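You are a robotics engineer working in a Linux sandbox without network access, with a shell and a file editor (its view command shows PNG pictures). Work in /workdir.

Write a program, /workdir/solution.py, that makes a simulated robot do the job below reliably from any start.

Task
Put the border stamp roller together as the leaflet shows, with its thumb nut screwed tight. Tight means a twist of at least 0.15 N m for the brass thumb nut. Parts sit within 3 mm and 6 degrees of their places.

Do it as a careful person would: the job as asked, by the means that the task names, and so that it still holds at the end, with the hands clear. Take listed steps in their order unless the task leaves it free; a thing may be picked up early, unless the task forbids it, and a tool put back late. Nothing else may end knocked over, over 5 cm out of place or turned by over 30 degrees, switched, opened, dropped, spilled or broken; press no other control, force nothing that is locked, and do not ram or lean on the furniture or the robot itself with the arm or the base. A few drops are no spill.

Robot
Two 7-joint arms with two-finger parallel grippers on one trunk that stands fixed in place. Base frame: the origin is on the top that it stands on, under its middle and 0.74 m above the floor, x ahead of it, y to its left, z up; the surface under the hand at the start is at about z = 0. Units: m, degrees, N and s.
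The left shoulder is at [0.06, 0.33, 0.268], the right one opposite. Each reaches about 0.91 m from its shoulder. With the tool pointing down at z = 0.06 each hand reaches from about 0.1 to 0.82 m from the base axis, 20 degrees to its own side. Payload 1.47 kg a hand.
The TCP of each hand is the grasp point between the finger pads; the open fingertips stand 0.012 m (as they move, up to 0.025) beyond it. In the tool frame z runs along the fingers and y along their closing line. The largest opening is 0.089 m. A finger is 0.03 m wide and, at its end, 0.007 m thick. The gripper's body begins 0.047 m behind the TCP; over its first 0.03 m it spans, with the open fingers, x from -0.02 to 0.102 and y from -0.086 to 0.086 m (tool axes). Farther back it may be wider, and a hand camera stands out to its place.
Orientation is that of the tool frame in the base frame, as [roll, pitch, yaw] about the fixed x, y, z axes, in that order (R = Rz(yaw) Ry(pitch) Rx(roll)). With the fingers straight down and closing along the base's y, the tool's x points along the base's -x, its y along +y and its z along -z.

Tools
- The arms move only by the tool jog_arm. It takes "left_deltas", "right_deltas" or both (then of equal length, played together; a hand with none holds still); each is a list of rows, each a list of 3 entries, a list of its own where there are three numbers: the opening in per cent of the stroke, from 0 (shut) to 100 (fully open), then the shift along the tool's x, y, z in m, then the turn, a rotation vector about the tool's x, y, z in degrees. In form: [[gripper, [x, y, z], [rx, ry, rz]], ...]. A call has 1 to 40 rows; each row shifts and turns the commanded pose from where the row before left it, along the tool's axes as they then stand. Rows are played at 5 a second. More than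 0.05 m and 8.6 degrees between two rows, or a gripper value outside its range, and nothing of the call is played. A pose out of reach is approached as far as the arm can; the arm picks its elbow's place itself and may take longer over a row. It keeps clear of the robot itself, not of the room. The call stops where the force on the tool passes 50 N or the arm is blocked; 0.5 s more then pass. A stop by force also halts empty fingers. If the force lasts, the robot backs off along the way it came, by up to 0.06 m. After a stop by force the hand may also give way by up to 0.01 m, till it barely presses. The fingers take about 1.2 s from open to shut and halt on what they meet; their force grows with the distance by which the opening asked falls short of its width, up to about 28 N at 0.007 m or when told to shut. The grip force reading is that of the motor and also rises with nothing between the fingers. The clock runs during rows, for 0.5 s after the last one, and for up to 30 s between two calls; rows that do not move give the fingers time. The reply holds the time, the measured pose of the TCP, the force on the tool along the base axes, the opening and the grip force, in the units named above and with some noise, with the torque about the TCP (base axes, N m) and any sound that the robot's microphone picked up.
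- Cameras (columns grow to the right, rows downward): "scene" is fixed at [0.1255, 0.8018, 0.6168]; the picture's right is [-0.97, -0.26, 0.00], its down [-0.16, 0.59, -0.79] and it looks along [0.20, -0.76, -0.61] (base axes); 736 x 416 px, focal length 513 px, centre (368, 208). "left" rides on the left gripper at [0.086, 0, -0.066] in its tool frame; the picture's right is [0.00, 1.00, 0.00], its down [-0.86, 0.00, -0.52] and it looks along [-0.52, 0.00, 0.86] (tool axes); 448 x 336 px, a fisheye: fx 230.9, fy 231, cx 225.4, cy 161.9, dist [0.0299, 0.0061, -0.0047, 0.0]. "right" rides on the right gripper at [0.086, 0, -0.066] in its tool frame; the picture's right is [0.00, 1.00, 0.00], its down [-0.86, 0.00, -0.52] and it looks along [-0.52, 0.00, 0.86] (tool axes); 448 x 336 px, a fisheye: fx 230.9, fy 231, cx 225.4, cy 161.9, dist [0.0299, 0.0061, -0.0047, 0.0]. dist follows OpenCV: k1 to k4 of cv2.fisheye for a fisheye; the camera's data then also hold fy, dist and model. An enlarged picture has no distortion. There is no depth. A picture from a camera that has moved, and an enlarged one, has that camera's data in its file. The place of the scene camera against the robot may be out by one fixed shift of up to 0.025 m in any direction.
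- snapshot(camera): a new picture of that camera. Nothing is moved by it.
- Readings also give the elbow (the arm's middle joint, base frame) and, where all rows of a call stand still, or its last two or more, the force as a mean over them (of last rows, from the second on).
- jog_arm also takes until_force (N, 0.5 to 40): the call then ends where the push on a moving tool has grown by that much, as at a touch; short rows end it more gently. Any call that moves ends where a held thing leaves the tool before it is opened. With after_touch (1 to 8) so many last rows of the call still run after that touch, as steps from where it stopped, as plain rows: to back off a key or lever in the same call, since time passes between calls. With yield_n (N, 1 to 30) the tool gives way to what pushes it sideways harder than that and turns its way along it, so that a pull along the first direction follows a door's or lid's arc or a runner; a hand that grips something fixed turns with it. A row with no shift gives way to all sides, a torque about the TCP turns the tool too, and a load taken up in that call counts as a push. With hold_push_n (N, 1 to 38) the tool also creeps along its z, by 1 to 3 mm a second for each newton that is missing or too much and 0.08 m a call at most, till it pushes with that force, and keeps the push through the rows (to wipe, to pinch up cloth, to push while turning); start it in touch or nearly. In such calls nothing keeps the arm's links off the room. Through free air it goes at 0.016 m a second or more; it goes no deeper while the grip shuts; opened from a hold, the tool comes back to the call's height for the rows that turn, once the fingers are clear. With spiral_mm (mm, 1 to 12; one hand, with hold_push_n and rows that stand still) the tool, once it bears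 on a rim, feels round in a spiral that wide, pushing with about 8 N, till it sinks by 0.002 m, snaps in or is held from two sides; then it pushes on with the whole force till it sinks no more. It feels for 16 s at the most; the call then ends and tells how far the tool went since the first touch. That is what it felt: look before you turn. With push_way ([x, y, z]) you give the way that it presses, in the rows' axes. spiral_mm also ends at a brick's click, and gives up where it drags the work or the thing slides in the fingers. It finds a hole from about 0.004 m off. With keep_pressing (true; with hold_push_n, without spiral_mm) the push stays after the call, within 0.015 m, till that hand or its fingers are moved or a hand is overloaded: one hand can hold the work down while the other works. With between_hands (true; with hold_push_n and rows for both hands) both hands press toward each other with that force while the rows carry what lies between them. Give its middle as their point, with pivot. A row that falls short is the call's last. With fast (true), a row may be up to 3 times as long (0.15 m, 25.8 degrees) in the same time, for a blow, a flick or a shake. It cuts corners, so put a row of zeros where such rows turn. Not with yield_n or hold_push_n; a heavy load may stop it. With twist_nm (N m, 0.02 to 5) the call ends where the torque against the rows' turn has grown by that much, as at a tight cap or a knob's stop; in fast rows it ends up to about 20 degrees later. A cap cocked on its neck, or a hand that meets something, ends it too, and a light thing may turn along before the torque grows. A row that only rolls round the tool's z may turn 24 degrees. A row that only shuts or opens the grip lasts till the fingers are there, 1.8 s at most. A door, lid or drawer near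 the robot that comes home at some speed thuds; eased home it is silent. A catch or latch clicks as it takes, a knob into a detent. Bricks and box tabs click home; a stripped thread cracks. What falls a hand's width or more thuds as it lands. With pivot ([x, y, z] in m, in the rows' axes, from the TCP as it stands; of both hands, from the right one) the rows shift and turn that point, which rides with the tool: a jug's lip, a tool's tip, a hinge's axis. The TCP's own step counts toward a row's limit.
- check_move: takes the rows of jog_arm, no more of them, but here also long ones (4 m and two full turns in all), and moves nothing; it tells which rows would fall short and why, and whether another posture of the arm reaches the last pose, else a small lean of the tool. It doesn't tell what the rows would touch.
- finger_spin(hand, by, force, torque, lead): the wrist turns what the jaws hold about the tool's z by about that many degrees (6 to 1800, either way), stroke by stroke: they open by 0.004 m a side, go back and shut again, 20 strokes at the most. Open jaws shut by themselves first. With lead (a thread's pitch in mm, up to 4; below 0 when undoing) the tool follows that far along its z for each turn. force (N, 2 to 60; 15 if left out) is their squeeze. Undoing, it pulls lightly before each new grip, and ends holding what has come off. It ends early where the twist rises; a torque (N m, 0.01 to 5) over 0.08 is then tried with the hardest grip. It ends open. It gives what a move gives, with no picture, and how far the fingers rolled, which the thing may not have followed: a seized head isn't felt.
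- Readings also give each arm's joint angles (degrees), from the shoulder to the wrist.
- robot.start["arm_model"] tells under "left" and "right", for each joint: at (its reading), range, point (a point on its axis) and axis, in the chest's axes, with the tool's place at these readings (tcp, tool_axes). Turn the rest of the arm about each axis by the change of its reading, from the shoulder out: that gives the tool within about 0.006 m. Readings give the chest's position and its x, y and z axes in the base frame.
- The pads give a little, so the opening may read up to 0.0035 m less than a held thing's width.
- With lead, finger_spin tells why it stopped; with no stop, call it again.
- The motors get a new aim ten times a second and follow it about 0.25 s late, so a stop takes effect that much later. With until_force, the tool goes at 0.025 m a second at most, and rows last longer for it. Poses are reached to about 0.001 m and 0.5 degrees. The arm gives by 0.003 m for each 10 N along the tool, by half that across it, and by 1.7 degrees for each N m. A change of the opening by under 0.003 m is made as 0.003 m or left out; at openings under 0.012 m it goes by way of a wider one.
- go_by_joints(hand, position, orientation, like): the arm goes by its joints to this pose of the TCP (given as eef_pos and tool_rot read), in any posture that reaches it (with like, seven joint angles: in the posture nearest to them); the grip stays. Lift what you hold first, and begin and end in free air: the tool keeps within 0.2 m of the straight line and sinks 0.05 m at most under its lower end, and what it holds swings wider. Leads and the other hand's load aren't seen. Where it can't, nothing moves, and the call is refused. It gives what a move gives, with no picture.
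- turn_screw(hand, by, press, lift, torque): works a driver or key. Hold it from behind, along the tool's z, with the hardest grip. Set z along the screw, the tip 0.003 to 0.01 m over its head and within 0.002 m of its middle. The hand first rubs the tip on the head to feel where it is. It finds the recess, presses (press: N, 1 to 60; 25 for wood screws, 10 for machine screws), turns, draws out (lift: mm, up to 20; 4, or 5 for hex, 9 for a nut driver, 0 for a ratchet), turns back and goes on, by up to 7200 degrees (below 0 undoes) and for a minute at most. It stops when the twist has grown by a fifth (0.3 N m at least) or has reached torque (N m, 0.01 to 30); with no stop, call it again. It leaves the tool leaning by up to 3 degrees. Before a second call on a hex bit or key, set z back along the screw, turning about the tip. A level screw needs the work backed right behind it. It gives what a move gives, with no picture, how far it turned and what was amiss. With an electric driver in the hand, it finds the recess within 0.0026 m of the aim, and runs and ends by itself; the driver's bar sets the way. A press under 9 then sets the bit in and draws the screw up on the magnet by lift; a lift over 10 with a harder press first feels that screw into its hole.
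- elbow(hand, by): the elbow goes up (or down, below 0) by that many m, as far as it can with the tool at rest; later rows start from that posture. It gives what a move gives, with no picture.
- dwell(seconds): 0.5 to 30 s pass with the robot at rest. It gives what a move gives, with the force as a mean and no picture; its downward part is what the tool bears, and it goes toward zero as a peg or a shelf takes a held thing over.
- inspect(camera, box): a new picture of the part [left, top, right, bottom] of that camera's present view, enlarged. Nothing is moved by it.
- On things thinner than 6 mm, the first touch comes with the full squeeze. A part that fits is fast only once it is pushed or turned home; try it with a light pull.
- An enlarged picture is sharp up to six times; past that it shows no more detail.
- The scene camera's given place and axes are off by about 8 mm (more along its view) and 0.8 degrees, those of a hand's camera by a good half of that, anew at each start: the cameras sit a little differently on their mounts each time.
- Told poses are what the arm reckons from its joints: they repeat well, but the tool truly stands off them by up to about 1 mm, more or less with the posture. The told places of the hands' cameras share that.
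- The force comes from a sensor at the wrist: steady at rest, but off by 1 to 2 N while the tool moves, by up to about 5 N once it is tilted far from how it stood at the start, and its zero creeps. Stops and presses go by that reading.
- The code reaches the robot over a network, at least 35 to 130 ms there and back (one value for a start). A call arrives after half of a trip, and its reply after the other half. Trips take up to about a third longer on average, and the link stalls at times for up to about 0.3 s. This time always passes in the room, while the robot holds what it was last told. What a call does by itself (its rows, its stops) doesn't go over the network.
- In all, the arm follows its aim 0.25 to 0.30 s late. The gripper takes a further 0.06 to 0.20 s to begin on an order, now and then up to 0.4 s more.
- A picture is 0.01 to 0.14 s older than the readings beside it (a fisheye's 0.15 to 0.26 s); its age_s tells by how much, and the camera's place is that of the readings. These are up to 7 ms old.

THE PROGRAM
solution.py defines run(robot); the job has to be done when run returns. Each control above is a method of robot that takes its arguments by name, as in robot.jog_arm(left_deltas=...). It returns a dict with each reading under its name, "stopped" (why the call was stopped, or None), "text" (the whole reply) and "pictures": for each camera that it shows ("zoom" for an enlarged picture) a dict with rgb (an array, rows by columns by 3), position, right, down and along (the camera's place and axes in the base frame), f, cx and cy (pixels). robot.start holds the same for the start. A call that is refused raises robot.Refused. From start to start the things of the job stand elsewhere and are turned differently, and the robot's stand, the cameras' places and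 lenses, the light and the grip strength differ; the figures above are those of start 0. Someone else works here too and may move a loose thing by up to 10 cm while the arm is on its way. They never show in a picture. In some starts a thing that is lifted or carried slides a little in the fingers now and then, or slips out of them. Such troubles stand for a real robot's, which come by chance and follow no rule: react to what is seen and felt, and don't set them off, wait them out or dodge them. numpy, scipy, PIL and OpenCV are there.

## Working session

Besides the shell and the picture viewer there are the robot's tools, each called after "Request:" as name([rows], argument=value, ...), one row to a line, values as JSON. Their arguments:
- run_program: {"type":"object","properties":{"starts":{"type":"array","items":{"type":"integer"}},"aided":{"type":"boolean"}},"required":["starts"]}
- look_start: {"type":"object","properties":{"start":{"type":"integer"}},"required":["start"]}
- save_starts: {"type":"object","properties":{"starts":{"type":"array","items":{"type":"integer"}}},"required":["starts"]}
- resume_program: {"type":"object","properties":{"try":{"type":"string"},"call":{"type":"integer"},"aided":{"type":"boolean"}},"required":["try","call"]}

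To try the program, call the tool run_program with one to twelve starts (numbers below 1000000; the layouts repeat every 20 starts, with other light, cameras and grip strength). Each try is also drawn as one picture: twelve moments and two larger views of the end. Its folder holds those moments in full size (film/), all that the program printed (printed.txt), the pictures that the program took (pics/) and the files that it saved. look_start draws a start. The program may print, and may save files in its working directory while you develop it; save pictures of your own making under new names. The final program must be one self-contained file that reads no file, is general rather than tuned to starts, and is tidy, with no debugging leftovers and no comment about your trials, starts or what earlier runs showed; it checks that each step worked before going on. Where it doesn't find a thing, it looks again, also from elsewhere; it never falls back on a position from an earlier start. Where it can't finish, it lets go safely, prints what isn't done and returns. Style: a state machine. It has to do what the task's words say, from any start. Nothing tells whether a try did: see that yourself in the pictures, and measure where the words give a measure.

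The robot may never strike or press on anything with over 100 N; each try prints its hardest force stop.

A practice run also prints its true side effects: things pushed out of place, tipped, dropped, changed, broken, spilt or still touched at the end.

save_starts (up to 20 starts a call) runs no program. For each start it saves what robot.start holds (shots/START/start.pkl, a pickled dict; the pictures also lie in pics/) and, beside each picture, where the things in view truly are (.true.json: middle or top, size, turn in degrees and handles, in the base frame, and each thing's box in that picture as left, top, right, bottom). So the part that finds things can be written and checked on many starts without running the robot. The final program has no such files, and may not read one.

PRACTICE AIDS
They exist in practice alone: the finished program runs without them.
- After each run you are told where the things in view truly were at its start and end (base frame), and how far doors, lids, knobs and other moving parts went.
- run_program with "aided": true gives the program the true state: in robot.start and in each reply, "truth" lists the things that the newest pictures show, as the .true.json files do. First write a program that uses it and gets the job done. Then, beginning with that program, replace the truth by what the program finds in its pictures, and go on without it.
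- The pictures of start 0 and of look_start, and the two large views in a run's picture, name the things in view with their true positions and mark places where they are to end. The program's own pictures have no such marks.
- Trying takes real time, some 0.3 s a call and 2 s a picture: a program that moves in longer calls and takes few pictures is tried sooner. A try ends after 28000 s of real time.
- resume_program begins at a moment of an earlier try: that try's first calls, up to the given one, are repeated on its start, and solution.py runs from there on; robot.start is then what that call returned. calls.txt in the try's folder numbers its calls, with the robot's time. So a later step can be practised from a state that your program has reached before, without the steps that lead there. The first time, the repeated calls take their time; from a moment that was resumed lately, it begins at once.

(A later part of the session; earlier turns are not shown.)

```bash
cd /workdir/dev; cat src/c_vision.py
```

```text
# ---------------------------------------------------------------- outlines and their fit to pictures

MM = 0.001

# How the colour changes outward across an edge; ANY takes every change.
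ANY, LIGHTER, DARKER = (0, 0, 0), (0.33, 0.33, 0.33), (-0.33, -0.33, -0.33)
OFF_PINK, OFF_TEAL, OFF_YELLOW, OFF_GREY = (-1, 1, 0), (1, -1, 0), (-1, 0, 1), (1, 0, -1)


def edge(points, along, tone):
    """Rows of point (given in mm), direction and tone; seen from above, the inside is on the left."""
    return np.hstack(np.broadcast_arrays(np.array(points) * MM, along, np.array(tone, float)))


def line(start, end, tone, count=12):
    along = np.subtract(end, start)
    return edge(np.linspace(start, end, count), along / norm(along), tone)


def ring(radius, z, tone, x=0.0, count=40, middle=0.0, span=360.0):
    angles = np.radians(middle + span * ((np.arange(count) + 0.5) / count - 0.5))
    outward = np.stack([np.cos(angles), np.sin(angles), 0 * angles], 1)
    return edge(radius * outward + [x, 0, z], np.cross(UP, outward), tone)


def oblong(start, end, half_width, z, tone, counts):
    """The sides of a rectangle along x, without its corners."""
    return np.vstack([line((start + 3, -half_width, z), (end - 3, -half_width, z), tone, counts[0]),
                      line((end, 3 - half_width, z), (end, half_width - 3, z), tone, counts[1]),
                      line((end - 3, half_width, z), (start + 3, half_width, z), tone, counts[0]),
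                      line((start, half_width - 3, z), (start, 3 - half_width, z), tone, counts[1])])


def faces(edges, eye):
    """Whether the wall under each point of an outline faces the eye."""
    return (np.cross(edges[:, 3:6], UP) * (eye - edges[:, :3])).sum(1) > 0


def silhouette(edges, depth, eye):
    """The outline of a solid that reaches down from these edges by the depth (mm)."""
    return edges - np.outer(faces(edges, eye), np.eye(9)[2] * depth * MM)


def post(radius, bottom, top, eye, count=10):
    """The two sides of an upright cylinder."""
    side = radius * np.cross(UP, eye) / norm(eye[:2])
    if norm(eye[:2]) < 0.2 * eye[2]:
        return np.empty((0, 9))
    return np.vstack([line(side + UP * bottom, side + UP * top, ANY, count),
                      line(-side + UP * top, -side + UP * bottom, ANY, count)])


def moved(edges, frame):
    return np.hstack([apply(frame, edges[:, :3]), edges[:, 3:6] @ frame[:3, :3].T, edges[:, 6:]])


def offset_poses(offsets):
    """Poses from rows of shift (mm) and turn (degrees)."""
    frames = np.tile(np.eye(4), (len(offsets), 1, 1))
    frames[:, :3, :3] = Rotation.from_rotvec(offsets[:, 3:], degrees=True).as_matrix()
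    frames[:, :3, 3] = offsets[:, :3] * MM
    return frames


def to_pixels(lens, rays):
    """Where rays (camera axes) fall in a plain or a fisheye picture."""
    aside, depth = rays[..., :2], rays[..., 2:]
    if lens.get("model") == "fisheye":
        radius = np.maximum(norm(aside)[..., None], 1e-9)
        angle = np.arctan2(radius, depth)
        plane = aside / radius * angle * np.polyval([*lens["dist"][::-1], 1], np.minimum(angle, 1.3) ** 2)
    else:
        plane = aside / np.maximum(depth, 1e-3)
    return plane * lens["f"] + [lens["cx"] - 0.5, lens["cy"] - 0.5]


class View:
    """A picture and the pose of the camera that took it."""

    def __init__(self, picture, camera):
        self.lens, self.camera = picture, camera
        image = picture["rgb"].astype(np.float32)
        self.images = {blur: cv2.GaussianBlur(image, (0, 0), blur) for blur in (1, 3, 8)}

    def project(self, points):
        return to_pixels(self.lens, apply(inverse(self.camera), points))

    def holds(self, pixels, margin=3):
        return ((pixels > margin) & (pixels < np.array(self.images[1].shape[1::-1]) - 1 - margin)).all(-1)

    def colours(self, pixels, blur=1):
        """The colours at a two-dimensional array of pixels."""
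        return cv2.remap(self.images[blur], np.clip(pixels, -9, 9999).astype(np.float32), None,
                         cv2.INTER_LINEAR, borderMode=cv2.BORDER_REPLICATE)

    def trace(self, edges, frames):
        """The pixels and outward normals of the edges, for each of the poses."""
        turns, places = frames[:, :3, :3].transpose(0, 2, 1), frames[:, None, :3, 3]
        pixels = self.project(edges[:, :3] @ turns + places)
        along = self.project((edges[:, :3] + 0.1 * MM * edges[:, 3:6]) @ turns + places) - pixels
        return pixels, along[..., ::-1] * [-1, 1] / (norm(along)[..., None] + 1e-9)

    def contrast(self, pixels, normals, tones, blur=1):
        """How strongly the colour changes across the pixels in the way that the tones expect."""
        change = self.colours(pixels + blur * normals, blur) - self.colours(pixels - blur * normals, blur)
        return np.where(tones.any(-1), (change * tones).sum(-1), 0.5 * norm(change))

    def edge_offsets(self, pixels, normals, tones, reach):
        """How far along each normal the edge lies, and whether there is one."""
        steps = np.arange(-reach, reach + 0.1, 0.5)
        profile = self.contrast(pixels + steps[:, None, None] * normals, normals, tones)
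        peak = (profile * (1 - 0.4 * (steps[:, None] / reach) ** 2)).argmax(0).clip(1, len(steps) - 2)
        before, top, after = (profile[peak + k, np.arange(len(pixels))] for k in (-1, 0, 1))
        finer = 0.25 * (before - after) / np.minimum(before - 2 * top + after, -1e-6)
        return steps[peak] + finer.clip(-1, 1), (np.abs(finer) < 1) & (top > 4) & self.holds(pixels)


Match = namedtuple("Match", "pose support")


def match(views, outline, guess, spread):
    """The pose near the guess at which the outline fits best, and the share of it that is seen.

    The spread tells how far to search along and about the guess's axes (mm, degrees).
    """
    spread = np.array(spread, float)
    sights = [(view, outline(apply(inverse(guess), view.camera[:3, 3]))) for view in views]
    random = np.random.default_rng(0)
    seeds = random.uniform(-1, 1, (1200, 6)) * spread
    seeds = seeds[np.argsort(-agreement(sights, guess @ offset_poses(seeds), (3, 8)))[:16]]
    for scatter, blurs in ((0.16, (3, 8)), (0.08, (3, 8)), (0.04, (3,))):
        tries = seeds + scatter * spread * np.vstack([np.zeros((1, 16, 6)), random.normal(size=(24, 16, 6))])
        scores = agreement(sights, guess @ offset_poses(tries.reshape(-1, 6)), blurs).reshape(-1, 16)
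        seeds = tries[scores.argmax(0), range(16)][np.argsort(-scores.max(0))]
    return max((refine(sights, guess, seed, spread) for seed in (np.zeros(6), *seeds[:4])),
               key=lambda fit: fit.support)


def agreement(sights, frames, blurs):
    """For each of the poses, how well the outline lies on edges of the blurred pictures."""
    score = 0
    for view, edges in sights:
        pixels, normals = view.trace(edges[::2], frames)
        for blur in blurs:
            contrast = view.contrast(pixels, normals, edges[::2, 6:], blur)
            score = score + (contrast / (np.abs(contrast) + 12)).sum(1)
    return score


def refine(sights, guess, offset, spread):
    nudges = np.vstack([np.zeros(6), 0.01 * np.eye(6)])
    for reach in (8, 6, 4, 3, 3, 3):
        frames, rates, misses, found, shown = guess @ offset_poses(offset + nudges), [], [], [], 0
        for view, edges in sights:
            pixels, normals = view.trace(edges, frames)
            miss, seen = view.edge_offsets(pixels[0], normals[0], edges[:, 6:], reach)
            rates.append(((pixels[1:] - pixels[0]) * normals[0]).sum(-1).T / 0.01)
            misses.append(miss)
            found.append(seen)
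            shown += view.holds(pixels[0]).sum()
        rates, misses, found = np.vstack(rates), np.hstack(misses), np.hstack(found)
        step, stiffness = np.zeros(6), (3 / spread) ** 2
        for _ in range(4):
            weights = found / (1 + ((misses - rates @ step) / (0.25 * reach)) ** 2) ** 2
            step = np.linalg.solve(rates.T @ (weights[:, None] * rates) + np.diag(stiffness),
                                   rates.T @ (weights * misses) - stiffness * offset)
        offset = offset + step
    support = (found / (1 + (misses - rates @ step) ** 4)).sum() / max(shown, len(found) / len(sights))
    return Match(guess @ offset_poses(offset[None])[0], support)


def box_round(frame, reach, height):
    """Points round an upright cylinder on the frame."""
    return apply(frame, np.vstack([ring(reach / MM, z, ANY, count=8)[:, :3] for z in (0, height / MM)]))


def finger_outline(eye):
    """The edges of the open fingers that the hand's camera sees against the background."""
    corners = np.array([[-14.25, 44.4, -24], [-14.36, 44.4, 7], [-10, 44.4, 10.45], [11, 44.4, 10.45],
                        [14, 47.5, 11.55], [14, 51, 11.55], [15, 52.17, 9], [15, 52.2, 1],
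                        [8, 58.37, -6], [8, 58.5, -25]]).reshape(-1, 2, 3)
    return np.vstack([line(end, start, LIGHTER, 16) for start, end in corners]
                     + [line(start, end, LIGHTER, 16) for start, end in corners * [1, -1, 1]])


class Camera:
    """The camera on a hand."""

    def __init__(self, arm):
        self.arm, self.lens = arm, arm.cell.robot.start["pictures"][arm.side]
        told = pose(self.lens["position"])
        told[:3, :3] = Rotation.from_matrix(
            np.transpose([self.lens[axis] for axis in ("right", "down", "along")])).as_matrix()
        self.mount, self.calibrated = inverse(arm.pose) @ told, False

    def wide(self):
        self.arm.settle()
        picture = self.arm.cell.call("snapshot", camera=self.arm.side)["pictures"][self.arm.side]
        return View(picture, self.arm.pose @ self.mount)

    def zoom(self, points):
        """An enlarged picture that holds the points."""
        self.arm.settle()
        camera, size = self.arm.pose @ self.mount, np.array(self.lens["rgb"].shape[1::-1])
        pixels = to_pixels(self.lens, apply(inverse(camera), points))
        low = np.clip(pixels.min(0) - 4, 0, size - 40)
        high = np.clip(pixels.max(0) + 4, low + 40, size)
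        reply = self.arm.cell.call("inspect", camera=self.arm.side, box=[int(v) for v in (*low, *high)])
        return View(reply["pictures"]["zoom"], camera)

    def calibrate(self):
        """Finds how the camera truly sits on the hand, from its view of the open fingers."""
        tool = self.arm.pose
        fit = match([self.wide()], finger_outline, tool, (14, 14, 14, 0.5, 0.5, 0.5))
        margins = np.vstack([np.eye(3), -np.eye(3)])[:, None] * 0.004
        views = [self.zoom(np.vstack(finger + margins))
                 for finger in np.split(apply(fit.pose, finger_outline(None)[:, :3]), 2)]
        fit = match(views, finger_outline, fit.pose, (2, 2, 2, 1, 1, 1))
        if fit.support < 0.7:
            raise Setback(f"the {self.arm.side} camera does not see its fingers clearly")
        self.mount, self.calibrated = inverse(fit.pose) @ tool @ self.mount, True
```

```bash
cd /workdir/dev; cat src/d_parts.py
```

```text
# ---------------------------------------------------------------- the roller's parts
# A part's frame lies in the middle of its underside. The handle's lies under the axle, with x
# toward the grip. Outlines serve for measuring, sketches for the rough search.

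STUD_TOP, PIN_X, BLOCK_TOP, BLOCK_WIDTH, GRIP_WIDTH = 0.049, 0.052, 0.033, 0.0214, 0.026
HANDLE_MIDDLE, NUT_HOME, THREAD_PITCH_MM = 0.076, 0.037, 1.0


def turned_over(height):
    """The frame of a part of this height (m) that has been turned upside down in its place."""
    return pose(UP * height, (180, 0, 0))


def either_side(height, upper, lower=None):
    """The outline of a part (height in mm) from those of its upper and its lower side."""
    over = turned_over(height * MM)
    return lambda eye: upper(eye) if eye[2] > height * MM / 2 else moved((lower or upper)(apply(over, eye)), over)


def wheel_outline(height, tone):
    face = np.vstack([ring(22.42, height - 0.65, tone, count=80), ring(5.24, height, ANY, count=24)])
    return either_side(height, lambda eye: face)


def spacer_outline(eye):
    return np.vstack([silhouette(ring(10.9, 5.4, LIGHTER, count=60), 4.7, eye), ring(5.27, 6, ANY, count=30)])


def knurl(top, eye):
    rim = ring(11.64, top, OFF_YELLOW, count=48)
    flanks = rim.copy()
    flanks[:, 3:6] += 0.45 * np.cross(rim[:, 3:6], UP) * np.tile([[-1], [1]], (24, 1))
    flanks[:, 2] = silhouette(rim, 8.5, eye)[:, 2]
    return flanks


def nut_head_outline(eye):
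    return np.vstack([knurl(13.2, eye), ring(3.36, 14, ANY, count=28)])


def nut_collar_outline(eye):
    return np.vstack([knurl(9.3, eye), ring(3.36, 14, ANY, count=20), ring(6.3, 14, ANY, count=16)])


def plate_outline(eye):
    half = np.vstack([line((-32, -11.05, 4), (32, -11.05, 4), ANY, 24),
                      line((39.05, -5, 4), (39.05, 5, 4), ANY, 8), ring(3.14, 4, ANY, x=26, count=24)])
    return np.vstack([half, moved(half, flat((0, 0, 0), 180))])


Sketch = namedtuple("Sketch", "edges contrast yaws reach", defaults=[0.003])
Part = namedtuple("Part", "name outline sketch width length height seat tip")

# The seat is where a part comes to rest on the handle (the nut: on the start of the thread); the
# tip is the height of the fingertips over its underside.
PINK = Part("pink wheel", wheel_outline(12, OFF_PINK), Sketch(ring(22, 12, OFF_PINK, count=16), 0.2, [0]),
            0.052, 0.052, 0.012, pose((0, 0, 0.004)), 0.002)
SPACER = Part("spacer", either_side(6, spacer_outline), Sketch(ring(11, 6, LIGHTER, count=12), 0.3, [0]),
              0.022, 0.022, 0.006, pose((0, 0, 0.016)), -0.0005)
TEAL = Part("teal wheel", wheel_outline(10, OFF_TEAL), Sketch(ring(22, 10, OFF_TEAL, count=16), 0.2, [0]),
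            0.052, 0.052, 0.010, pose((0, 0, 0.022)), 0.002)
PLATE = Part("side plate", plate_outline,
             Sketch(np.vstack([oblong(-39, 39, 11, 4, OFF_GREY, (8, 3)),
                               *(ring(3, 4, np.divide(LIGHTER, 4), x=x, count=6) for x in (-26, 26))]),
                    0.02, range(0, 180, 6)),
             0.022, 0.078, 0.004, pose((PIN_X / 2, 0, BLOCK_TOP)), -0.001)
NUT = Part("thumb nut", either_side(14, nut_head_outline, nut_collar_outline), Sketch(ring(12, 12, OFF_YELLOW, count=12), 0.3, [0]),
           0.024, 0.024, 0.014, pose((0, 0, 0.043)), 0.003)
PARTS = (PINK, SPACER, TEAL, PLATE, NUT)

# The tops of the peg and the two bars on which these parts lie in their tray, in the parts' frames.
RESTS = {SPACER.name: ring(7, 0, ANY, count=12),
         PLATE.name: np.vstack([oblong(x - 4, x + 4, 15, 0, ANY, (2, 8)) for x in (-18, 18)])}

HANDLE_SKETCH = Sketch(np.vstack([oblong(38, 66, 11, 30, OFF_GREY, (3, 3)),
                                  line((80, -13, 14), (165, -13, 14), OFF_YELLOW, 6),
                                  line((165, 13, 14), (80, 13, 14), OFF_YELLOW, 6),
                                  ring(13, 14, OFF_YELLOW, x=165, count=3, span=150)]), 0.05, range(0, 360, 4))
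TRAY_SKETCH = Sketch(oblong(-84, 84, 94, 10, OFF_GREY, (8, 8)), 0.15, range(0, 180, 3))
LEAFLET_SKETCH = Sketch(np.vstack([line((0, 205, 3), (0, -205, 3), OFF_GREY, 24),
                                   line((10, -210, 18), (30, -210, 48), OFF_GREY, 3),
                                   line((30, 210, 48), (10, 210, 18), OFF_GREY, 3)]), 0.15, np.arange(-36, 36, 1.5))


def spot_sketch(part):
    """A patch of a round part's colour, which shows however the part lies."""
    edges = ring(0.375 * part.width / MM, 0, part.sketch.edges[0, 6:], count=12)
    return Sketch(edges, part.sketch.contrast, [0], 0.225 * part.width)


def tray_outline(eye):
    return silhouette(oblong(-84, 84, 94, 6, OFF_GREY, (24, 24)), -10, eye)


def roller_outline(fitted):
    """The outline of the handle with so many parts on it."""
    def outline(eye):
        edges = [ring(2.87, 40, DARKER, x=51.95, count=20)]
        if fitted == 0:
            edges += [ring(16, 4, OFF_GREY, middle=180, span=180), line((1, -16, 4), (34, -13.5, 4), OFF_GREY),
                      line((34, 13.5, 4), (1, 16, 4), OFF_GREY)]
        else:
            top = PARTS[min(fitted, 4) - 1]
            edges.append(moved(top.outline(apply(inverse(top.seat), eye)), top.seat))
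        if fitted < 4:
            block = oblong(38.3, 65.6, 10.7, 32.1, LIGHTER, (12, 12))
            edges.append(block[~faces(block, eye)])
        else:
            edges.append(ring(22.42, 31.35, OFF_TEAL, middle=180, span=280))
        if fitted < 5:
            return np.vstack([*edges, ring(2.0, 49, ANY, count=16), post(2.9, 39, 46, eye)])
        edges = np.vstack(edges)
        return edges[norm(edges[:, :2]) > 0.018]
    return outline
```

```bash
cd /workdir/dev; cat src/e_bench.py
```

```text
# ---------------------------------------------------------------- the rough search of the table

TUMBLES = [pose(turn=UP * yaw) @ pose(turn=(0, tilt, 0))
           for tilt, count in zip(range(0, 181, 30), (1, 6, 10, 12, 10, 6, 1)) for yaw in range(0, 360, 360 // count)]


class Plan:
    """The table as seen from above, made from a wide picture."""

    CELL, BORDER = 0.002, 112

    def __init__(self, view):
        self.view, self.layers = view, {}
        self.ground = np.indices((510, 760)).transpose(1, 2, 0) * self.CELL + [-0.19, -0.67]
        inner = self.ground[self.BORDER:-self.BORDER, self.BORDER:-self.BORDER]
        self.places = np.dstack([inner, 0 * inner[..., 0]])
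        self.open = view.holds(view.project(self.places))

    def layer(self, z, tone):
        """The log colours on a level, weighed by a tone, so that shadows and colour casts drop out."""
        key = (z, *tone)
        if key not in self.layers:
            points = np.dstack([self.ground, np.full(self.ground.shape[:2], z)])
            self.layers[key] = np.log(self.view.colours(self.view.project(points)) + 10) @ np.float32(tone)
        return self.layers[key]

    def votes(self, edges, contrast, reach):
        """For each place, how well the edges agree with the picture there (at most 1)."""
        total, (rows, columns) = 0, self.open.shape
        for edge_row in edges:
            layer = self.layer(round(edge_row[2], 3), edge_row[6:])
            across = reach * np.cross(edge_row[3:6], UP)[:2]
            outer, inner = (layer[i:i + rows, j:j + columns] for i, j in
                            np.round((edge_row[:2] + [across, -across]) / self.CELL).astype(int) + self.BORDER)
            total = total + (outer - inner) / (np.abs(outer - inner) + contrast)
        return total / len(edges)

    def candidates(self, sketch, z=0.0, apart=0.025):
        """The poses at which the sketch fits the open part of the table, best first."""
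        votes = np.array([self.votes(moved(sketch.edges, flat(UP * z, yaw)), sketch.contrast, sketch.reach)
                          for yaw in sketch.yaws])
        score, best_yaw = np.where(self.open, votes.max(0), 0), votes.argmax(0)
        while score.max() > 0.33:
            cell = np.unravel_index(score.argmax(), score.shape)
            yield flat(self.places[cell] + UP * z, sketch.yaws[best_yaw[cell]])
            score[norm(self.places - self.places[cell]) < apart] = 0

    def close(self, frame, start, end, half_width):
        """Leaves a rectangle out of further searches."""
        self.open &= gap_to_oblong(self.places, frame, start, end, half_width) > 0


def gap_to_oblong(points, frame, start, end, half_width):
    """How far the points lie outside a rectangle along the frame's x."""
    local = apply(inverse(frame), points)
    return np.maximum(np.abs(local[..., 0] - (start + end) / 2) - (end - start) / 2,
                      np.abs(local[..., 1]) - half_width)


def top_edge(part, place):
    """Points round the upper edge of a part."""
    radius, z = part.width / 2 / MM, part.height / MM
    shape = oblong(-39, 39, radius, z, ANY, (16, 4)) if part is PLATE else ring(radius, z, ANY)
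    return apply(place, shape[:, :3])


def right_side_up(part, place):
    """Only the nut has an upper side of its own; the other parts are the same either way up."""
    return place if part is NUT or tilt_of(place) < 90 else place @ turned_over(part.height)


def best_of(fits):
    return max(fits, key=lambda fit: fit.support)


def first_seen(fits, support):
    return next((fit.pose for fit in fits if fit.support > support), None)


class Bench:
    """What lies where on the table, and the room that this leaves."""

    def __init__(self, cell):
        self.cell, self.camera = cell, cell.left.camera
        self.trays, self.rests, self.handle, self.loose, self.fitted = [], {}, None, {}, 0

    def sight_roller(self, guess, doubt):
        """The fit of the roller within the doubt (mm) of the guess."""
        guess = flat(guess[:3, 3] * [1, 1, 0] + UP * 0.0005, yaw_of(guess))
        view = self.camera.zoom(box_round(guess @ pose((0.022, 0, 0)), 0.048 + doubt * MM, STUD_TOP))
        return match([view], roller_outline(self.fitted), guess, (doubt, doubt, 1, 0.1, 0.1, 5))

    def sight_part(self, part, guess, doubt, tilt=0.3):
        """The fit of a part within the doubt (mm along x, y, z) of the guess, also tried aslant."""
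        view = self.camera.zoom(box_round(guess, part.length / 2 + (max(doubt[:2]) + 2) * MM, part.height))
        turn = 9 if part is PLATE or part is NUT else 0.1
        fit = match([view], part.outline, guess, (*doubt, tilt, tilt, turn))
        aslant = match([view], part.outline, guess, (*doubt, 25, 25, turn)) if fit.support < 0.9 else fit
        return aslant if aslant.support > fit.support + 0.1 else fit

    def sight_tumbled(self, part, spot):
        """The fit of a round part near the spot, however it is turned."""
        reach = part.width / 2 + 0.006
        view = self.camera.zoom(box_round(shifted(spot, -UP * reach), reach, 2 * reach))
        guesses = [spot @ turn @ pose(-UP * part.height / 2) for turn in TUMBLES]
        rough = best_of(match([view], part.outline, guess, (8, 8, 8, 18, 18, 9)) for guess in guesses
                        if part is NUT or guess[:3, 2] @ (view.camera - spot)[:3, 3] > 0.05)
        return match([view], part.outline, rough.pose, (2, 2, 2, 8, 8, 9))

    def sight_plate_on_roller(self):
        view = self.camera.zoom(box_round(self.handle @ PLATE.seat, 0.07, 0.01))
        rough = best_of(match([view], PLATE.outline, self.handle @ pose((x, 0, BLOCK_TOP), UP * yaw),
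                              (24, 24, 4, 6, 6, 18)) for x in (0, 40) for yaw in range(0, 180, 30))
        return match([view], PLATE.outline, rough.pose, (3, 3, 3, 12, 12, 3))

    def sightings(self, part, plan, thorough):
        """Fits of a part at the places where it may lie: flat ones first, then those after a fall."""
        for guess in islice(plan.candidates(part.sketch, 0.008), 4):
            yield self.sight_part(part, guess, (9, 9, 9))
        if thorough and part is not PLATE:
            for spot in islice(plan.candidates(spot_sketch(part), 0.018), 4):
                yield self.sight_tumbled(part, spot)
        elif thorough and self.handle is not None:
            yield self.sight_plate_on_roller()

    def find_fixtures(self, plan):
        self.cell.leaflet_foot = next(plan.candidates(LEAFLET_SKETCH), self.cell.leaflet_foot)
        self.trays = [match([plan.view], tray_outline, guess, (6, 6, 0.3, 0.1, 0.1, 3)).pose
                      for guess in islice(plan.candidates(TRAY_SKETCH, apart=0.17), 2)]

    def find_roller_and(self, parts, plan):
        """Says whether the roller and the first of the parts were found."""
        plan.close(self.cell.leaflet_foot, -0.006, 1, LEAFLET_HALF_WIDTH + 0.02)
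        for arm in (self.cell.left, self.cell.right):
            plan.close(pose(arm.chain.points[0]), -1, 0.07, 0.07)
        if self.handle is None:
            guesses = islice(plan.candidates(HANDLE_SKETCH), 4)
            self.handle = first_seen((self.sight_roller(guess, 9) for guess in guesses), 0.33)
        for part in parts:
            if part.name not in self.loose:
                place = first_seen(self.sightings(part, plan, part is parts[0]), 0.7 if part is PLATE else 0.6)
                if place is None:
                    continue
                self.loose[part.name] = right_side_up(part, place)
            plan.close(self.loose[part.name], -part.length / 2, part.length / 2, part.width / 2)
        return self.handle is not None and all(part.name in self.loose for part in parts[:1])

    def note_rest(self, part, place):
        """Keeps in mind what a part that was just taken lay on."""
        if part.name in RESTS and place[2, 3] > 0.011:
            self.rests.setdefault(part.name, apply(place, RESTS[part.name][:, :3]))

    def obstacles(self, but=None):
        """Points along the upper edges of the trays' rims and rests and of the loose parts."""
        rims = [apply(tray, oblong(-89 + inset, 89 - inset, 99 - inset, 17, ANY, (36, 40))[:, :3])
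                for tray in self.trays for inset in (0, 4)]
        parts = [top_edge(part, self.loose[part.name]) for part in PARTS
                 if part is not but and part.name in self.loose]
        return np.vstack([np.ones((1, 3)), *rims, *parts, *self.rests.values()])

    def roller_points(self):
        """Points along the upper edges of the roller."""
        edges = np.vstack([oblong(-16, 38, 16, 4, ANY, (10, 6)), oblong(38, 66, 11, 33, ANY, (6, 4)),
                           oblong(66, 178, 13, 28, ANY, (22, 5)), ring(5, 33, ANY, count=8),
                           ring(3, 49, ANY, count=6), ring(3, 41, ANY, x=52, count=6)])
        parts = [top_edge(part, part.seat) for part in PARTS[:self.fitted]]
        return apply(self.handle, np.vstack([edges[:, :3], *parts]))

    def free_place(self, with_roller):
        """The spot of bare table that lies farthest from everything."""
        spots = np.array([(x, y, 0) for x in np.arange(0.2, 0.42, 0.01) for y in np.arange(-0.1, 0.3, 0.01)])
        points = np.vstack([self.obstacles(), self.roller_points()]) if with_roller else self.obstacles()
        gaps = [norm(spots[:, None, :2] - points[:, :2]).min(1),
                -apply(inverse(self.cell.leaflet_foot), spots)[:, 0] - 0.03,
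                norm((spots - self.cell.left.chain.points[0])[:, :2]) - 0.17,
                *(gap_to_oblong(spots, tray, -0.09, 0.09, 0.1) for tray in self.trays)]
        return spots[np.min(gaps, 0).argmax()]

    def is_near_seat(self, part):
        return norm((self.loose[part.name] - self.handle @ part.seat)[:3, 3]) < 0.006

    def work_room(self, handle, points):
        """The least margin that a place of the handle leaves for both arms' work."""
        axle, yaw = handle[:3, 3], yaw_of(handle)
        before = -apply(inverse(self.cell.leaflet_foot) @ handle, [(0, 0, 0), (0.26, 0, 0)])[:, 0]
        from_arm = norm((axle - self.cell.left.chain.points[0])[:2])
        return min(gap_to_oblong(points, handle, -0.03, 0.185, 0.04).min(), before[0] - 0.1, before[1] - 0.01,
                   axle[0] - 0.22, axle[1] - 0.04, from_arm - 0.21, (yaw + 85) * MM, (-10 - yaw) * MM)

    def best_workplace(self):
        points = self.obstacles()
        places = [flat((x, y, 0), yaw) for x in np.arange(0.23, 0.38, 0.01) for y in np.arange(0.05, 0.25, 0.01)
                  for yaw in range(-80, -10, 5)]
        return max(places, key=lambda place: self.work_room(place, points))

    def roller_is_badly_placed(self, but):
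        points = self.obstacles(but)
        return self.work_room(self.handle, points) < min(0, self.work_room(self.best_workplace(), points) - 0.012)
```

```bash
cd /workdir/dev; cat src/f_job.py
```

```text
# ---------------------------------------------------------------- the job

SCREW_NM = 0.22
TOUCH_N, EASE_N = 4.0, 3.0
LEANS = (0, 35, 55, 68)
MOST_VISITS = 25
LOOKOUTS = [hand_pose((0.27, 0.08, 0.36), 0), hand_pose((0.30, -0.10, 0.32), -15),
            hand_pose((0.36, 0.28, 0.33), 20), hand_pose((0.22, 0.12, 0.26), 0)]
RIGHT_RESTS = [[hand_pose((0.35, -0.3, 0.55), heading)] for heading in (-90, -60, -30)]


class State(Enum):
    PREPARE = auto()
    SURVEY = auto()
    ARRANGE = auto()
    FETCH = auto()
    FIT = auto()
    CHECK = auto()
    HOLD = auto()
    SCREW = auto()
    LEAVE = auto()
    RECOVER = auto()
    SET_DOWN = auto()
    GIVE_UP = auto()
    END = auto()


def grip_on(part, place, heading, offset=0.0):
    """Where the hand stands to take a part that lies at the place, by an offset along the heading."""
    middle, upward = apply(place, UP * part.height / 2), flat((0, 0, 0), -heading)[:3, :3] @ place[:3, 2]
    depth = part.height / 2 - part.tip + 0.2 * part.width * norm(upward[:2])
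    if part is PLATE:
        depth += offset * upward[0] / upward[2]
    lean = -12 if tilt_of(place) > 140 else 0
    return hand_pose(middle - UP * depth, heading, lean) @ pose((-offset, 0, -tip_reach(part.width)))


def righting_lean(part, held):
    """The lean of the hand from which a held part falls flat, or comes nearest, and the tilt that is left."""
    tilts = [max(35, tilt_of(right_side_up(part, hand_pose((0, 0, 0), 0, lean) @ held))) for lean in LEANS]
    return LEANS[np.argmin(tilts)], min(tilts) - 35


def finger_room(part, grip, points):
    """The gap between the points and the fingers, when these stand just open at the grip."""
    along, across, beyond = apply(inverse(grip), points).T
    height = tip_reach(part.width) - beyond
    outside = part.width / 2 + 0.003 + np.interp(height, (0.010, 0.017), (0.008, 0.014))
    gaps = np.max([np.abs(along) - 0.016, np.abs(across) - outside, part.width / 2 - np.abs(across)], 0)
    return np.where(height > 0.002, gaps, 1.0).min()


def likeness(grip, other):
    """1 for the same grip, falling to 0 as the fingers stand elsewhere."""
    miss = inverse(grip) @ other
    return np.exp(-(norm(miss[:2, 3]) / 0.005) ** 2 - (wrap(yaw_of(miss), 180) / 20) ** 2)


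def at_height(frame, z):
    return shifted(frame, UP * (z - frame[2, 3]))


class Job:
    """The state machine: each state's method does its step, checks it and names the next state."""

    def __init__(self, robot):
        self.cell = Cell(robot)
        self.left, self.right = self.cell.left, self.cell.right
        self.bench = Bench(self.cell)
        self.held = None  # the pose of the next part in the left hand's frame, while it is carried
        self.failed_grips, self.tries_with_grip = [], 0
        self.tight, self.visits = False, Counter()

    @property
    def part(self):
        return PARTS[min(self.bench.fitted, len(PARTS) - 1)]

    def run(self):
        state = State.PREPARE
        while state is not State.END:
            self.visits[state] += 1
            if self.visits[state] > MOST_VISITS:
                state = State.GIVE_UP
            try:
                state = getattr(self, state.name.lower())()
            except Setback as setback:
                print(f"{state.name.capitalize()}: {setback}.")
                state = State.RECOVER

    # ------------------------------------------------------------ steps that the states share

    def stand_off(self):
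        """Brings the left camera straight over the roller; returns the hand's heading."""
        handle = self.bench.handle
        headings = [yaw_of(handle), yaw_of(handle) + 180]
        tops = [hand_pose((*(handle @ self.part.seat)[:2, 3], CRUISE_Z), heading) for heading in headings]
        options = [[top @ pose((-0.07, 0, 0)), top, at_height(top, self.part.seat[2, 3] + 0.025)] for top in tops]
        return headings[self.left.visit(options)]

    def measure_roller(self):
        fit = self.bench.sight_roller(self.bench.handle, 7)
        if fit.support < 0.45:
            self.bench.handle = None
            raise Setback("the roller is not where it was")
        self.bench.handle = fit.pose

    def measure_part(self, guess, doubt, tilt=0.3):
        fit = self.bench.sight_part(self.part, guess, doubt, tilt)
        if fit.support < 0.45:
            raise Setback(f"the {self.part.name} is not where it should be")
        return fit.pose

    def measure_held(self):
        arm = self.left
        if not arm.holds(self.part.width):
            raise Setback(f"the {self.part.name} has left the fingers")
        self.held = inverse(arm.pose) @ self.measure_part(arm.pose @ self.held, (6, 2, 8), 10)

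    def descend(self, arm, goal, force=TOUCH_N):
        """Lowers open fingers round a thing; they may touch what it lies on, but nothing before that."""
        if arm.approach(goal, 0.005, until_force=force) and arm.is_at(goal, 0.004):
            arm.move(shifted(arm.pose, 0.001 * UP))
        if not arm.is_at(goal, 0.005):
            raise Setback(f"something is in the way of the {arm.side} fingers")

    def grips(self, points):
        """The headings and offsets at which the next part can be taken, and the room for the fingers."""
        part, place = self.part, self.bench.loose[self.part.name]
        headings = yaw_of(place) + np.arange(0, 360, 180 if part is PLATE else 15)
        offsets = 0.004 * (np.arange(-7, 8) if part is PLATE else np.arange(-2, 3))
        ways = [(heading, offset) for heading in headings for offset in offsets]
        return np.array([(*way, finger_room(part, grip_on(part, place, *way), points)) for way in ways])

    def shut(self, arm, width, name):
        arm.set_fingers(0)
        if not arm.holds(width):
            raise Setback(f"the {arm.side} hand has no proper hold of the {name}")

    # ------------------------------------------------------------ the states

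    def prepare(self):
        self.right.visit(RIGHT_RESTS)
        self.left.set_fingers(STROKE)
        self.left.visit([[LOOKOUTS[self.visits[State.RECOVER] % len(LOOKOUTS)]]])
        self.left.camera.calibrate()
        return State.SURVEY

    def survey(self):
        """Finds the roller and the next part, from one lookout after another."""
        bench, wanted = self.bench, ()
        bench.handle = None
        if self.held is None:
            bench.loose, wanted = {}, PARTS[bench.fitted:]
            self.left.set_fingers(STROKE)
        for lookout in LOOKOUTS:
            self.left.visit([[lookout]])
            plan = Plan(self.left.camera.wide())
            if lookout is LOOKOUTS[0]:
                bench.find_fixtures(plan)
            if bench.find_roller_and(wanted, plan):
                break
        else:
            raise Setback(f"the {'handle' if bench.handle is None else self.part.name} is not to be seen")
        if self.held is not None:
            return State.FIT
        if wanted and bench.is_near_seat(self.part):
            return State.CHECK
        if wanted and self.grips(bench.roller_points())[:, 2].max() < 0:
            return State.ARRANGE
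        if bench.roller_is_badly_placed(but=self.part):
            return State.ARRANGE
        return State.FETCH if wanted else State.HOLD

    def arrange(self):
        """Carries the handle by its block to where both arms can work on it."""
        arm, bench, target = self.left, self.bench, self.bench.best_workplace()
        turning_place = bench.free_place(with_roller=False)

        def way(side, spin):
            turn = wrap(yaw_of(target) - yaw_of(bench.handle) - spin) + spin
            turning = [flat(turning_place, yaw_of(bench.handle) + turn * k / 6) @ pose((-HANDLE_MIDDLE, 0, 0))
                       for k in range(7)]
            hands = [place @ hand_pose((PIN_X, 0, 0.032), side) for place in (bench.handle, *turning, target)]
            return [at_height(hands[0], CRUISE_Z), hands[0], *(at_height(hand, 0.064) for hand in hands), hands[-1]]

        choices = [(side, spin) for side in (0, 180) for spin in (-110, 110)]
        choice = choices[arm.visit([way(*choice) for choice in choices])]
        arm.set_fingers(BLOCK_WIDTH + 0.02)
        self.measure_roller()
        above, grip, *carry, down = way(*choice)
        arm.move(above)
        self.descend(arm, grip)
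        self.shut(arm, BLOCK_WIDTH, "handle")
        for waypoint in carry:
            arm.move(waypoint, 0.012)
        arm.approach(shifted(down, -0.002 * UP), 0.003, until_force=TOUCH_N)
        arm.set_fingers(BLOCK_WIDTH + 0.02)
        arm.rise()
        return State.SURVEY

    def fetch(self):
        """Takes the next part with the fingers clear of its neighbours and, if it lies aslant, level on it."""
        arm, part, bench = self.left, self.part, self.bench
        place = bench.loose[part.name]
        ways = self.grips(np.vstack([bench.obstacles(but=part), bench.roller_points()]))
        grips = [grip_on(part, place, *way[:2]) for way in ways]
        costs = np.array([20 * np.clip(1 - room / 0.008, 0, None) ** 2 + 200 * abs(offset)
                          + 40 * abs(grip[:3, 1] @ place[:3, 2]) + righting_lean(part, inverse(grip) @ place)[1]
                          + 30 * sum(likeness(grip, failed) for failed in self.failed_grips)
                          for grip, (_, offset, room) in zip(grips, ways)])
        best = np.argsort(costs)[:24]
        choice = best[arm.visit([[at_height(grips[k], CRUISE_Z), grips[k]] for k in best], costs[best])]
        heading, offset, room = ways[choice]
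        arm.set_fingers(part.width + 0.006 + np.clip(room, 0, 0.01) / (1 + len(self.failed_grips)) ** 2)
        self.failed_grips.append(grips[choice])
        place = self.measure_part(place, (8, 8, 6))
        miss = inverse(bench.loose[part.name]) @ place
        if norm(miss[:3, 3]) > 0.008 or tilt_of(miss) > 8:
            bench.loose[part.name] = right_side_up(part, place)
            self.failed_grips.pop()
            return State.FETCH
        heading += wrap(yaw_of(place) - heading, 180) if part is PLATE else 0
        grip = grip_on(part, place, heading, offset)
        arm.move(at_height(grip, CRUISE_Z))
        self.descend(arm, grip)
        self.shut(arm, part.width, part.name)
        self.held = inverse(arm.pose) @ place @ pose(turn=UP * (heading - yaw_of(place)))
        self.failed_grips, self.tries_with_grip = [], 0
        bench.note_rest(part, place)
        arm.move(shifted(grip, 0.012 * UP), 0.004)
        arm.rise()
        return State.FIT if tilt_of(place) < 8 else State.SET_DOWN

    def fit(self):
        """Lowers the held part onto the axle or stud and lets go once it is down."""
        arm, part = self.left, self.part
        heading = self.stand_off()
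        self.measure_roller()
        seat = self.bench.handle @ part.seat
        arm.move(hand_pose((*seat[:2, 3], CRUISE_Z), heading))
        self.tries_with_grip += 1
        self.measure_held()
        goal = self.seated_hand(seat)
        arm.move(shifted(goal, UP * (STUD_TOP + 0.003 - seat[2, 3])), 0.005)
        arm.approach(shifted(goal, -0.001 * UP), 0.001, until_force=TOUCH_N)
        gaps = [np.inf, (arm.pose - goal)[2, 3]]
        while arm.holds(part.width) and 0.0025 < gaps[-1] < gaps[-2] - 0.001:
            self.ease_down(gaps[-1])
            gaps.append((arm.pose - goal)[2, 3])
        if arm.holds(part.width) and gaps[-1] > 0.0025:
            self.measure_held()
            if (arm.pose @ self.held - seat)[2, 3] > 0.003:
                raise Setback(f"the {part.name} does not go down")
        arm.set_fingers(part.width + 0.014)
        self.held = None
        arm.rise()
        return State.CHECK

    def seated_hand(self, seat):
        """Where the hand stands when the held part lies on its seat."""
        hand, part = self.left.pose, self.left.pose @ self.held
        turn = wrap(yaw_of(seat) - yaw_of(part), 180) if self.part is PLATE else 0
        if tilt_of(part) > 2:
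            return flat(seat[:3, 3], yaw_of(part) + turn) @ inverse(self.held)
        upright = hand_pose((0, 0, 0), yaw_of(hand) + 180 + turn)
        return shifted(upright, seat[:3, 3] - apply(upright, self.held[:3, 3]))

    def ease_down(self, gap):
        """Twists a part that has caught to and fro about the axle under a light push."""
        angle = 8 if self.part is not PLATE else 3 if gap > 0.011 else 1
        axle = apply(inverse(self.left.pose), (*self.bench.handle[:2, 3], self.part.seat[2, 3] + gap))
        self.left.jog([((0, 0, 0), (0, 0, sign * angle)) for sign in (1, -1, -1, 1) * 5], hold_push_n=EASE_N,
                      pivot=(axle if self.part is PLATE else self.held[:3, 3]).tolist())

    def check(self):
        """Looks whether the part that was let go lies on its seat."""
        bench, part = self.bench, self.part
        self.stand_off()
        place = self.measure_part(shifted(bench.handle @ part.seat, 0.006 * UP), (5, 5, 14), 2)
        bench.fitted += 1
        fit = bench.sight_roller(bench.handle, 5)
        miss = inverse(fit.pose @ part.seat) @ place
        if fit.support < 0.45 or norm(miss[:2, 3]) > 0.002 or miss[2, 3] > 0.0035 or tilt_of(miss) > 4:
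            bench.fitted -= 1
            bench.loose[part.name] = place
            return State.FETCH
        bench.handle = fit.pose
        print(f"The {part.name} is on.")
        return State.HOLD if part is NUT else State.SURVEY

    def hold(self):
        """The right hand takes the end of the grip, leaning away from the left one over the nut."""
        arm, handle, grip = self.right, self.bench.handle, hand_pose((0.15, 0, 0.028), 180, -20)
        self.left.set_fingers(NUT.width + 0.014)
        self.left.visit([[handle @ hand_pose(UP * z, side) for z in (CRUISE_Z + 0.01, 0.064)] for side in (0, 180)],
                        [0, 3])
        self.measure_roller()
        arm.set_fingers(GRIP_WIDTH + 0.024)
        arm.visit([[shifted(self.bench.handle @ grip, UP * z) for z in (0.06, 0)]])
        self.measure_roller()
        self.descend(arm, self.bench.handle @ grip, TOUCH_N + 2)
        self.shut(arm, GRIP_WIDTH, "grip")
        return State.SCREW

    def screw(self):
        """Spins the nut down the stud and proves the twist that it then bears."""
        arm = self.left
        grip = grip_on(NUT, self.measure_nut(), yaw_of(arm.pose) + 180)
        arm.move(at_height(grip, CRUISE_Z))
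        self.descend(arm, grip)
        for _ in range(5):
            reply = self.cell.call("finger_spin", hand="left", by=900, lead=THREAD_PITCH_MM, torque=SCREW_NM)
            if reply["stopped"]:
                break
        self.shut(arm, NUT.width, NUT.name)
        stopped = arm.jog([((0, 0, 0), (0, 0, 1))] * 10, twist_nm=SCREW_NM) or ""
        arm.set_fingers(NUT.width + 0.014)
        arm.rise(CRUISE_Z + 0.01)
        if "torque" not in stopped:
            raise Setback("the thumb nut does not bear the twist")
        if self.measure_nut()[2, 3] > NUT_HOME + 0.002:
            raise Setback("the thumb nut is not down on the plate")
        self.tight = True
        return State.LEAVE

    def measure_nut(self):
        self.measure_roller()
        return self.measure_part(at_height(self.bench.handle, 0.04), (1.5, 1.5, 6), 1)

    def leave(self):
        self.right.set_fingers(GRIP_WIDTH + 0.024)
        self.right.rise(0.15)
        self.left.rise(0.2)
        print("The roller is together and its thumb nut is tight.")
        return State.END

    def recover(self):
        """Frees both hands, save from a part that is still held, so that the job can be taken up again."""
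        self.cell.call("dwell", seconds=1.0)
        if not self.left.holds(self.part.width):
            self.held = None
        if self.held is None:
            self.let_go(self.left)
        self.left.rise()
        if not any(self.right.is_at(rest) for rest, in RIGHT_RESTS):
            self.let_go(self.right)
            self.right.rise()
            self.right.visit(RIGHT_RESTS)
        if self.tight:
            return State.LEAVE
        if self.held is not None and self.bench.handle is not None:
            return State.FIT if self.tries_with_grip < 2 else State.SET_DOWN
        return State.SURVEY if self.left.camera.calibrated else State.PREPARE

    def set_down(self):
        """Lays the held part on the bare table, as upright as the hand can lean, to be taken anew."""
        spot, roller = self.bench.free_place(with_roller=True), self.bench.roller_points()
        lean, _ = righting_lean(self.part, self.held)
        headings = [heading for heading in range(0, 360, 15)
                    if lean == 0 or gap_to_oblong(roller, flat(spot, heading), 0.04, 0.18, 0.09).min() > 0]
        self.left.visit([[hand_pose(spot + UP * z, heading, lean) for z in (CRUISE_Z, 0.025)]
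                         for heading in headings])
        self.let_go(self.left)
        self.held = None
        self.left.rise()
        return State.SURVEY

    def let_go(self, arm):
        """Opens the fingers, having lowered what they carry until it rests on something."""
        if arm is self.left and arm.opening == 0 and arm.width > 0.016:
            arm.approach(at_height(arm.pose, 0.015), 0.002, until_force=TOUCH_N)
        arm.set_fingers(max(arm.opening, arm.width + 0.016 * (arm.opening == 0), 0.036))

    def give_up(self):
        steps = [self.set_down] if self.held is not None and self.bench.handle is not None else []
        for arm in (self.left, self.right):
            steps += [partial(self.let_go, arm), partial(arm.rise, 0.15)]
        for step in steps:
            try:
                step()
            except Setback as setback:
                print(f"Letting go: {setback}.")
        undone = [f"the {part.name} is not on" for part in PARTS[self.bench.fitted:]]
        print("Not done: " + ", ".join(undone + ["the thumb nut is not tight"]) + ".")
        return State.END


def run(robot):
    Job(robot).run()
```

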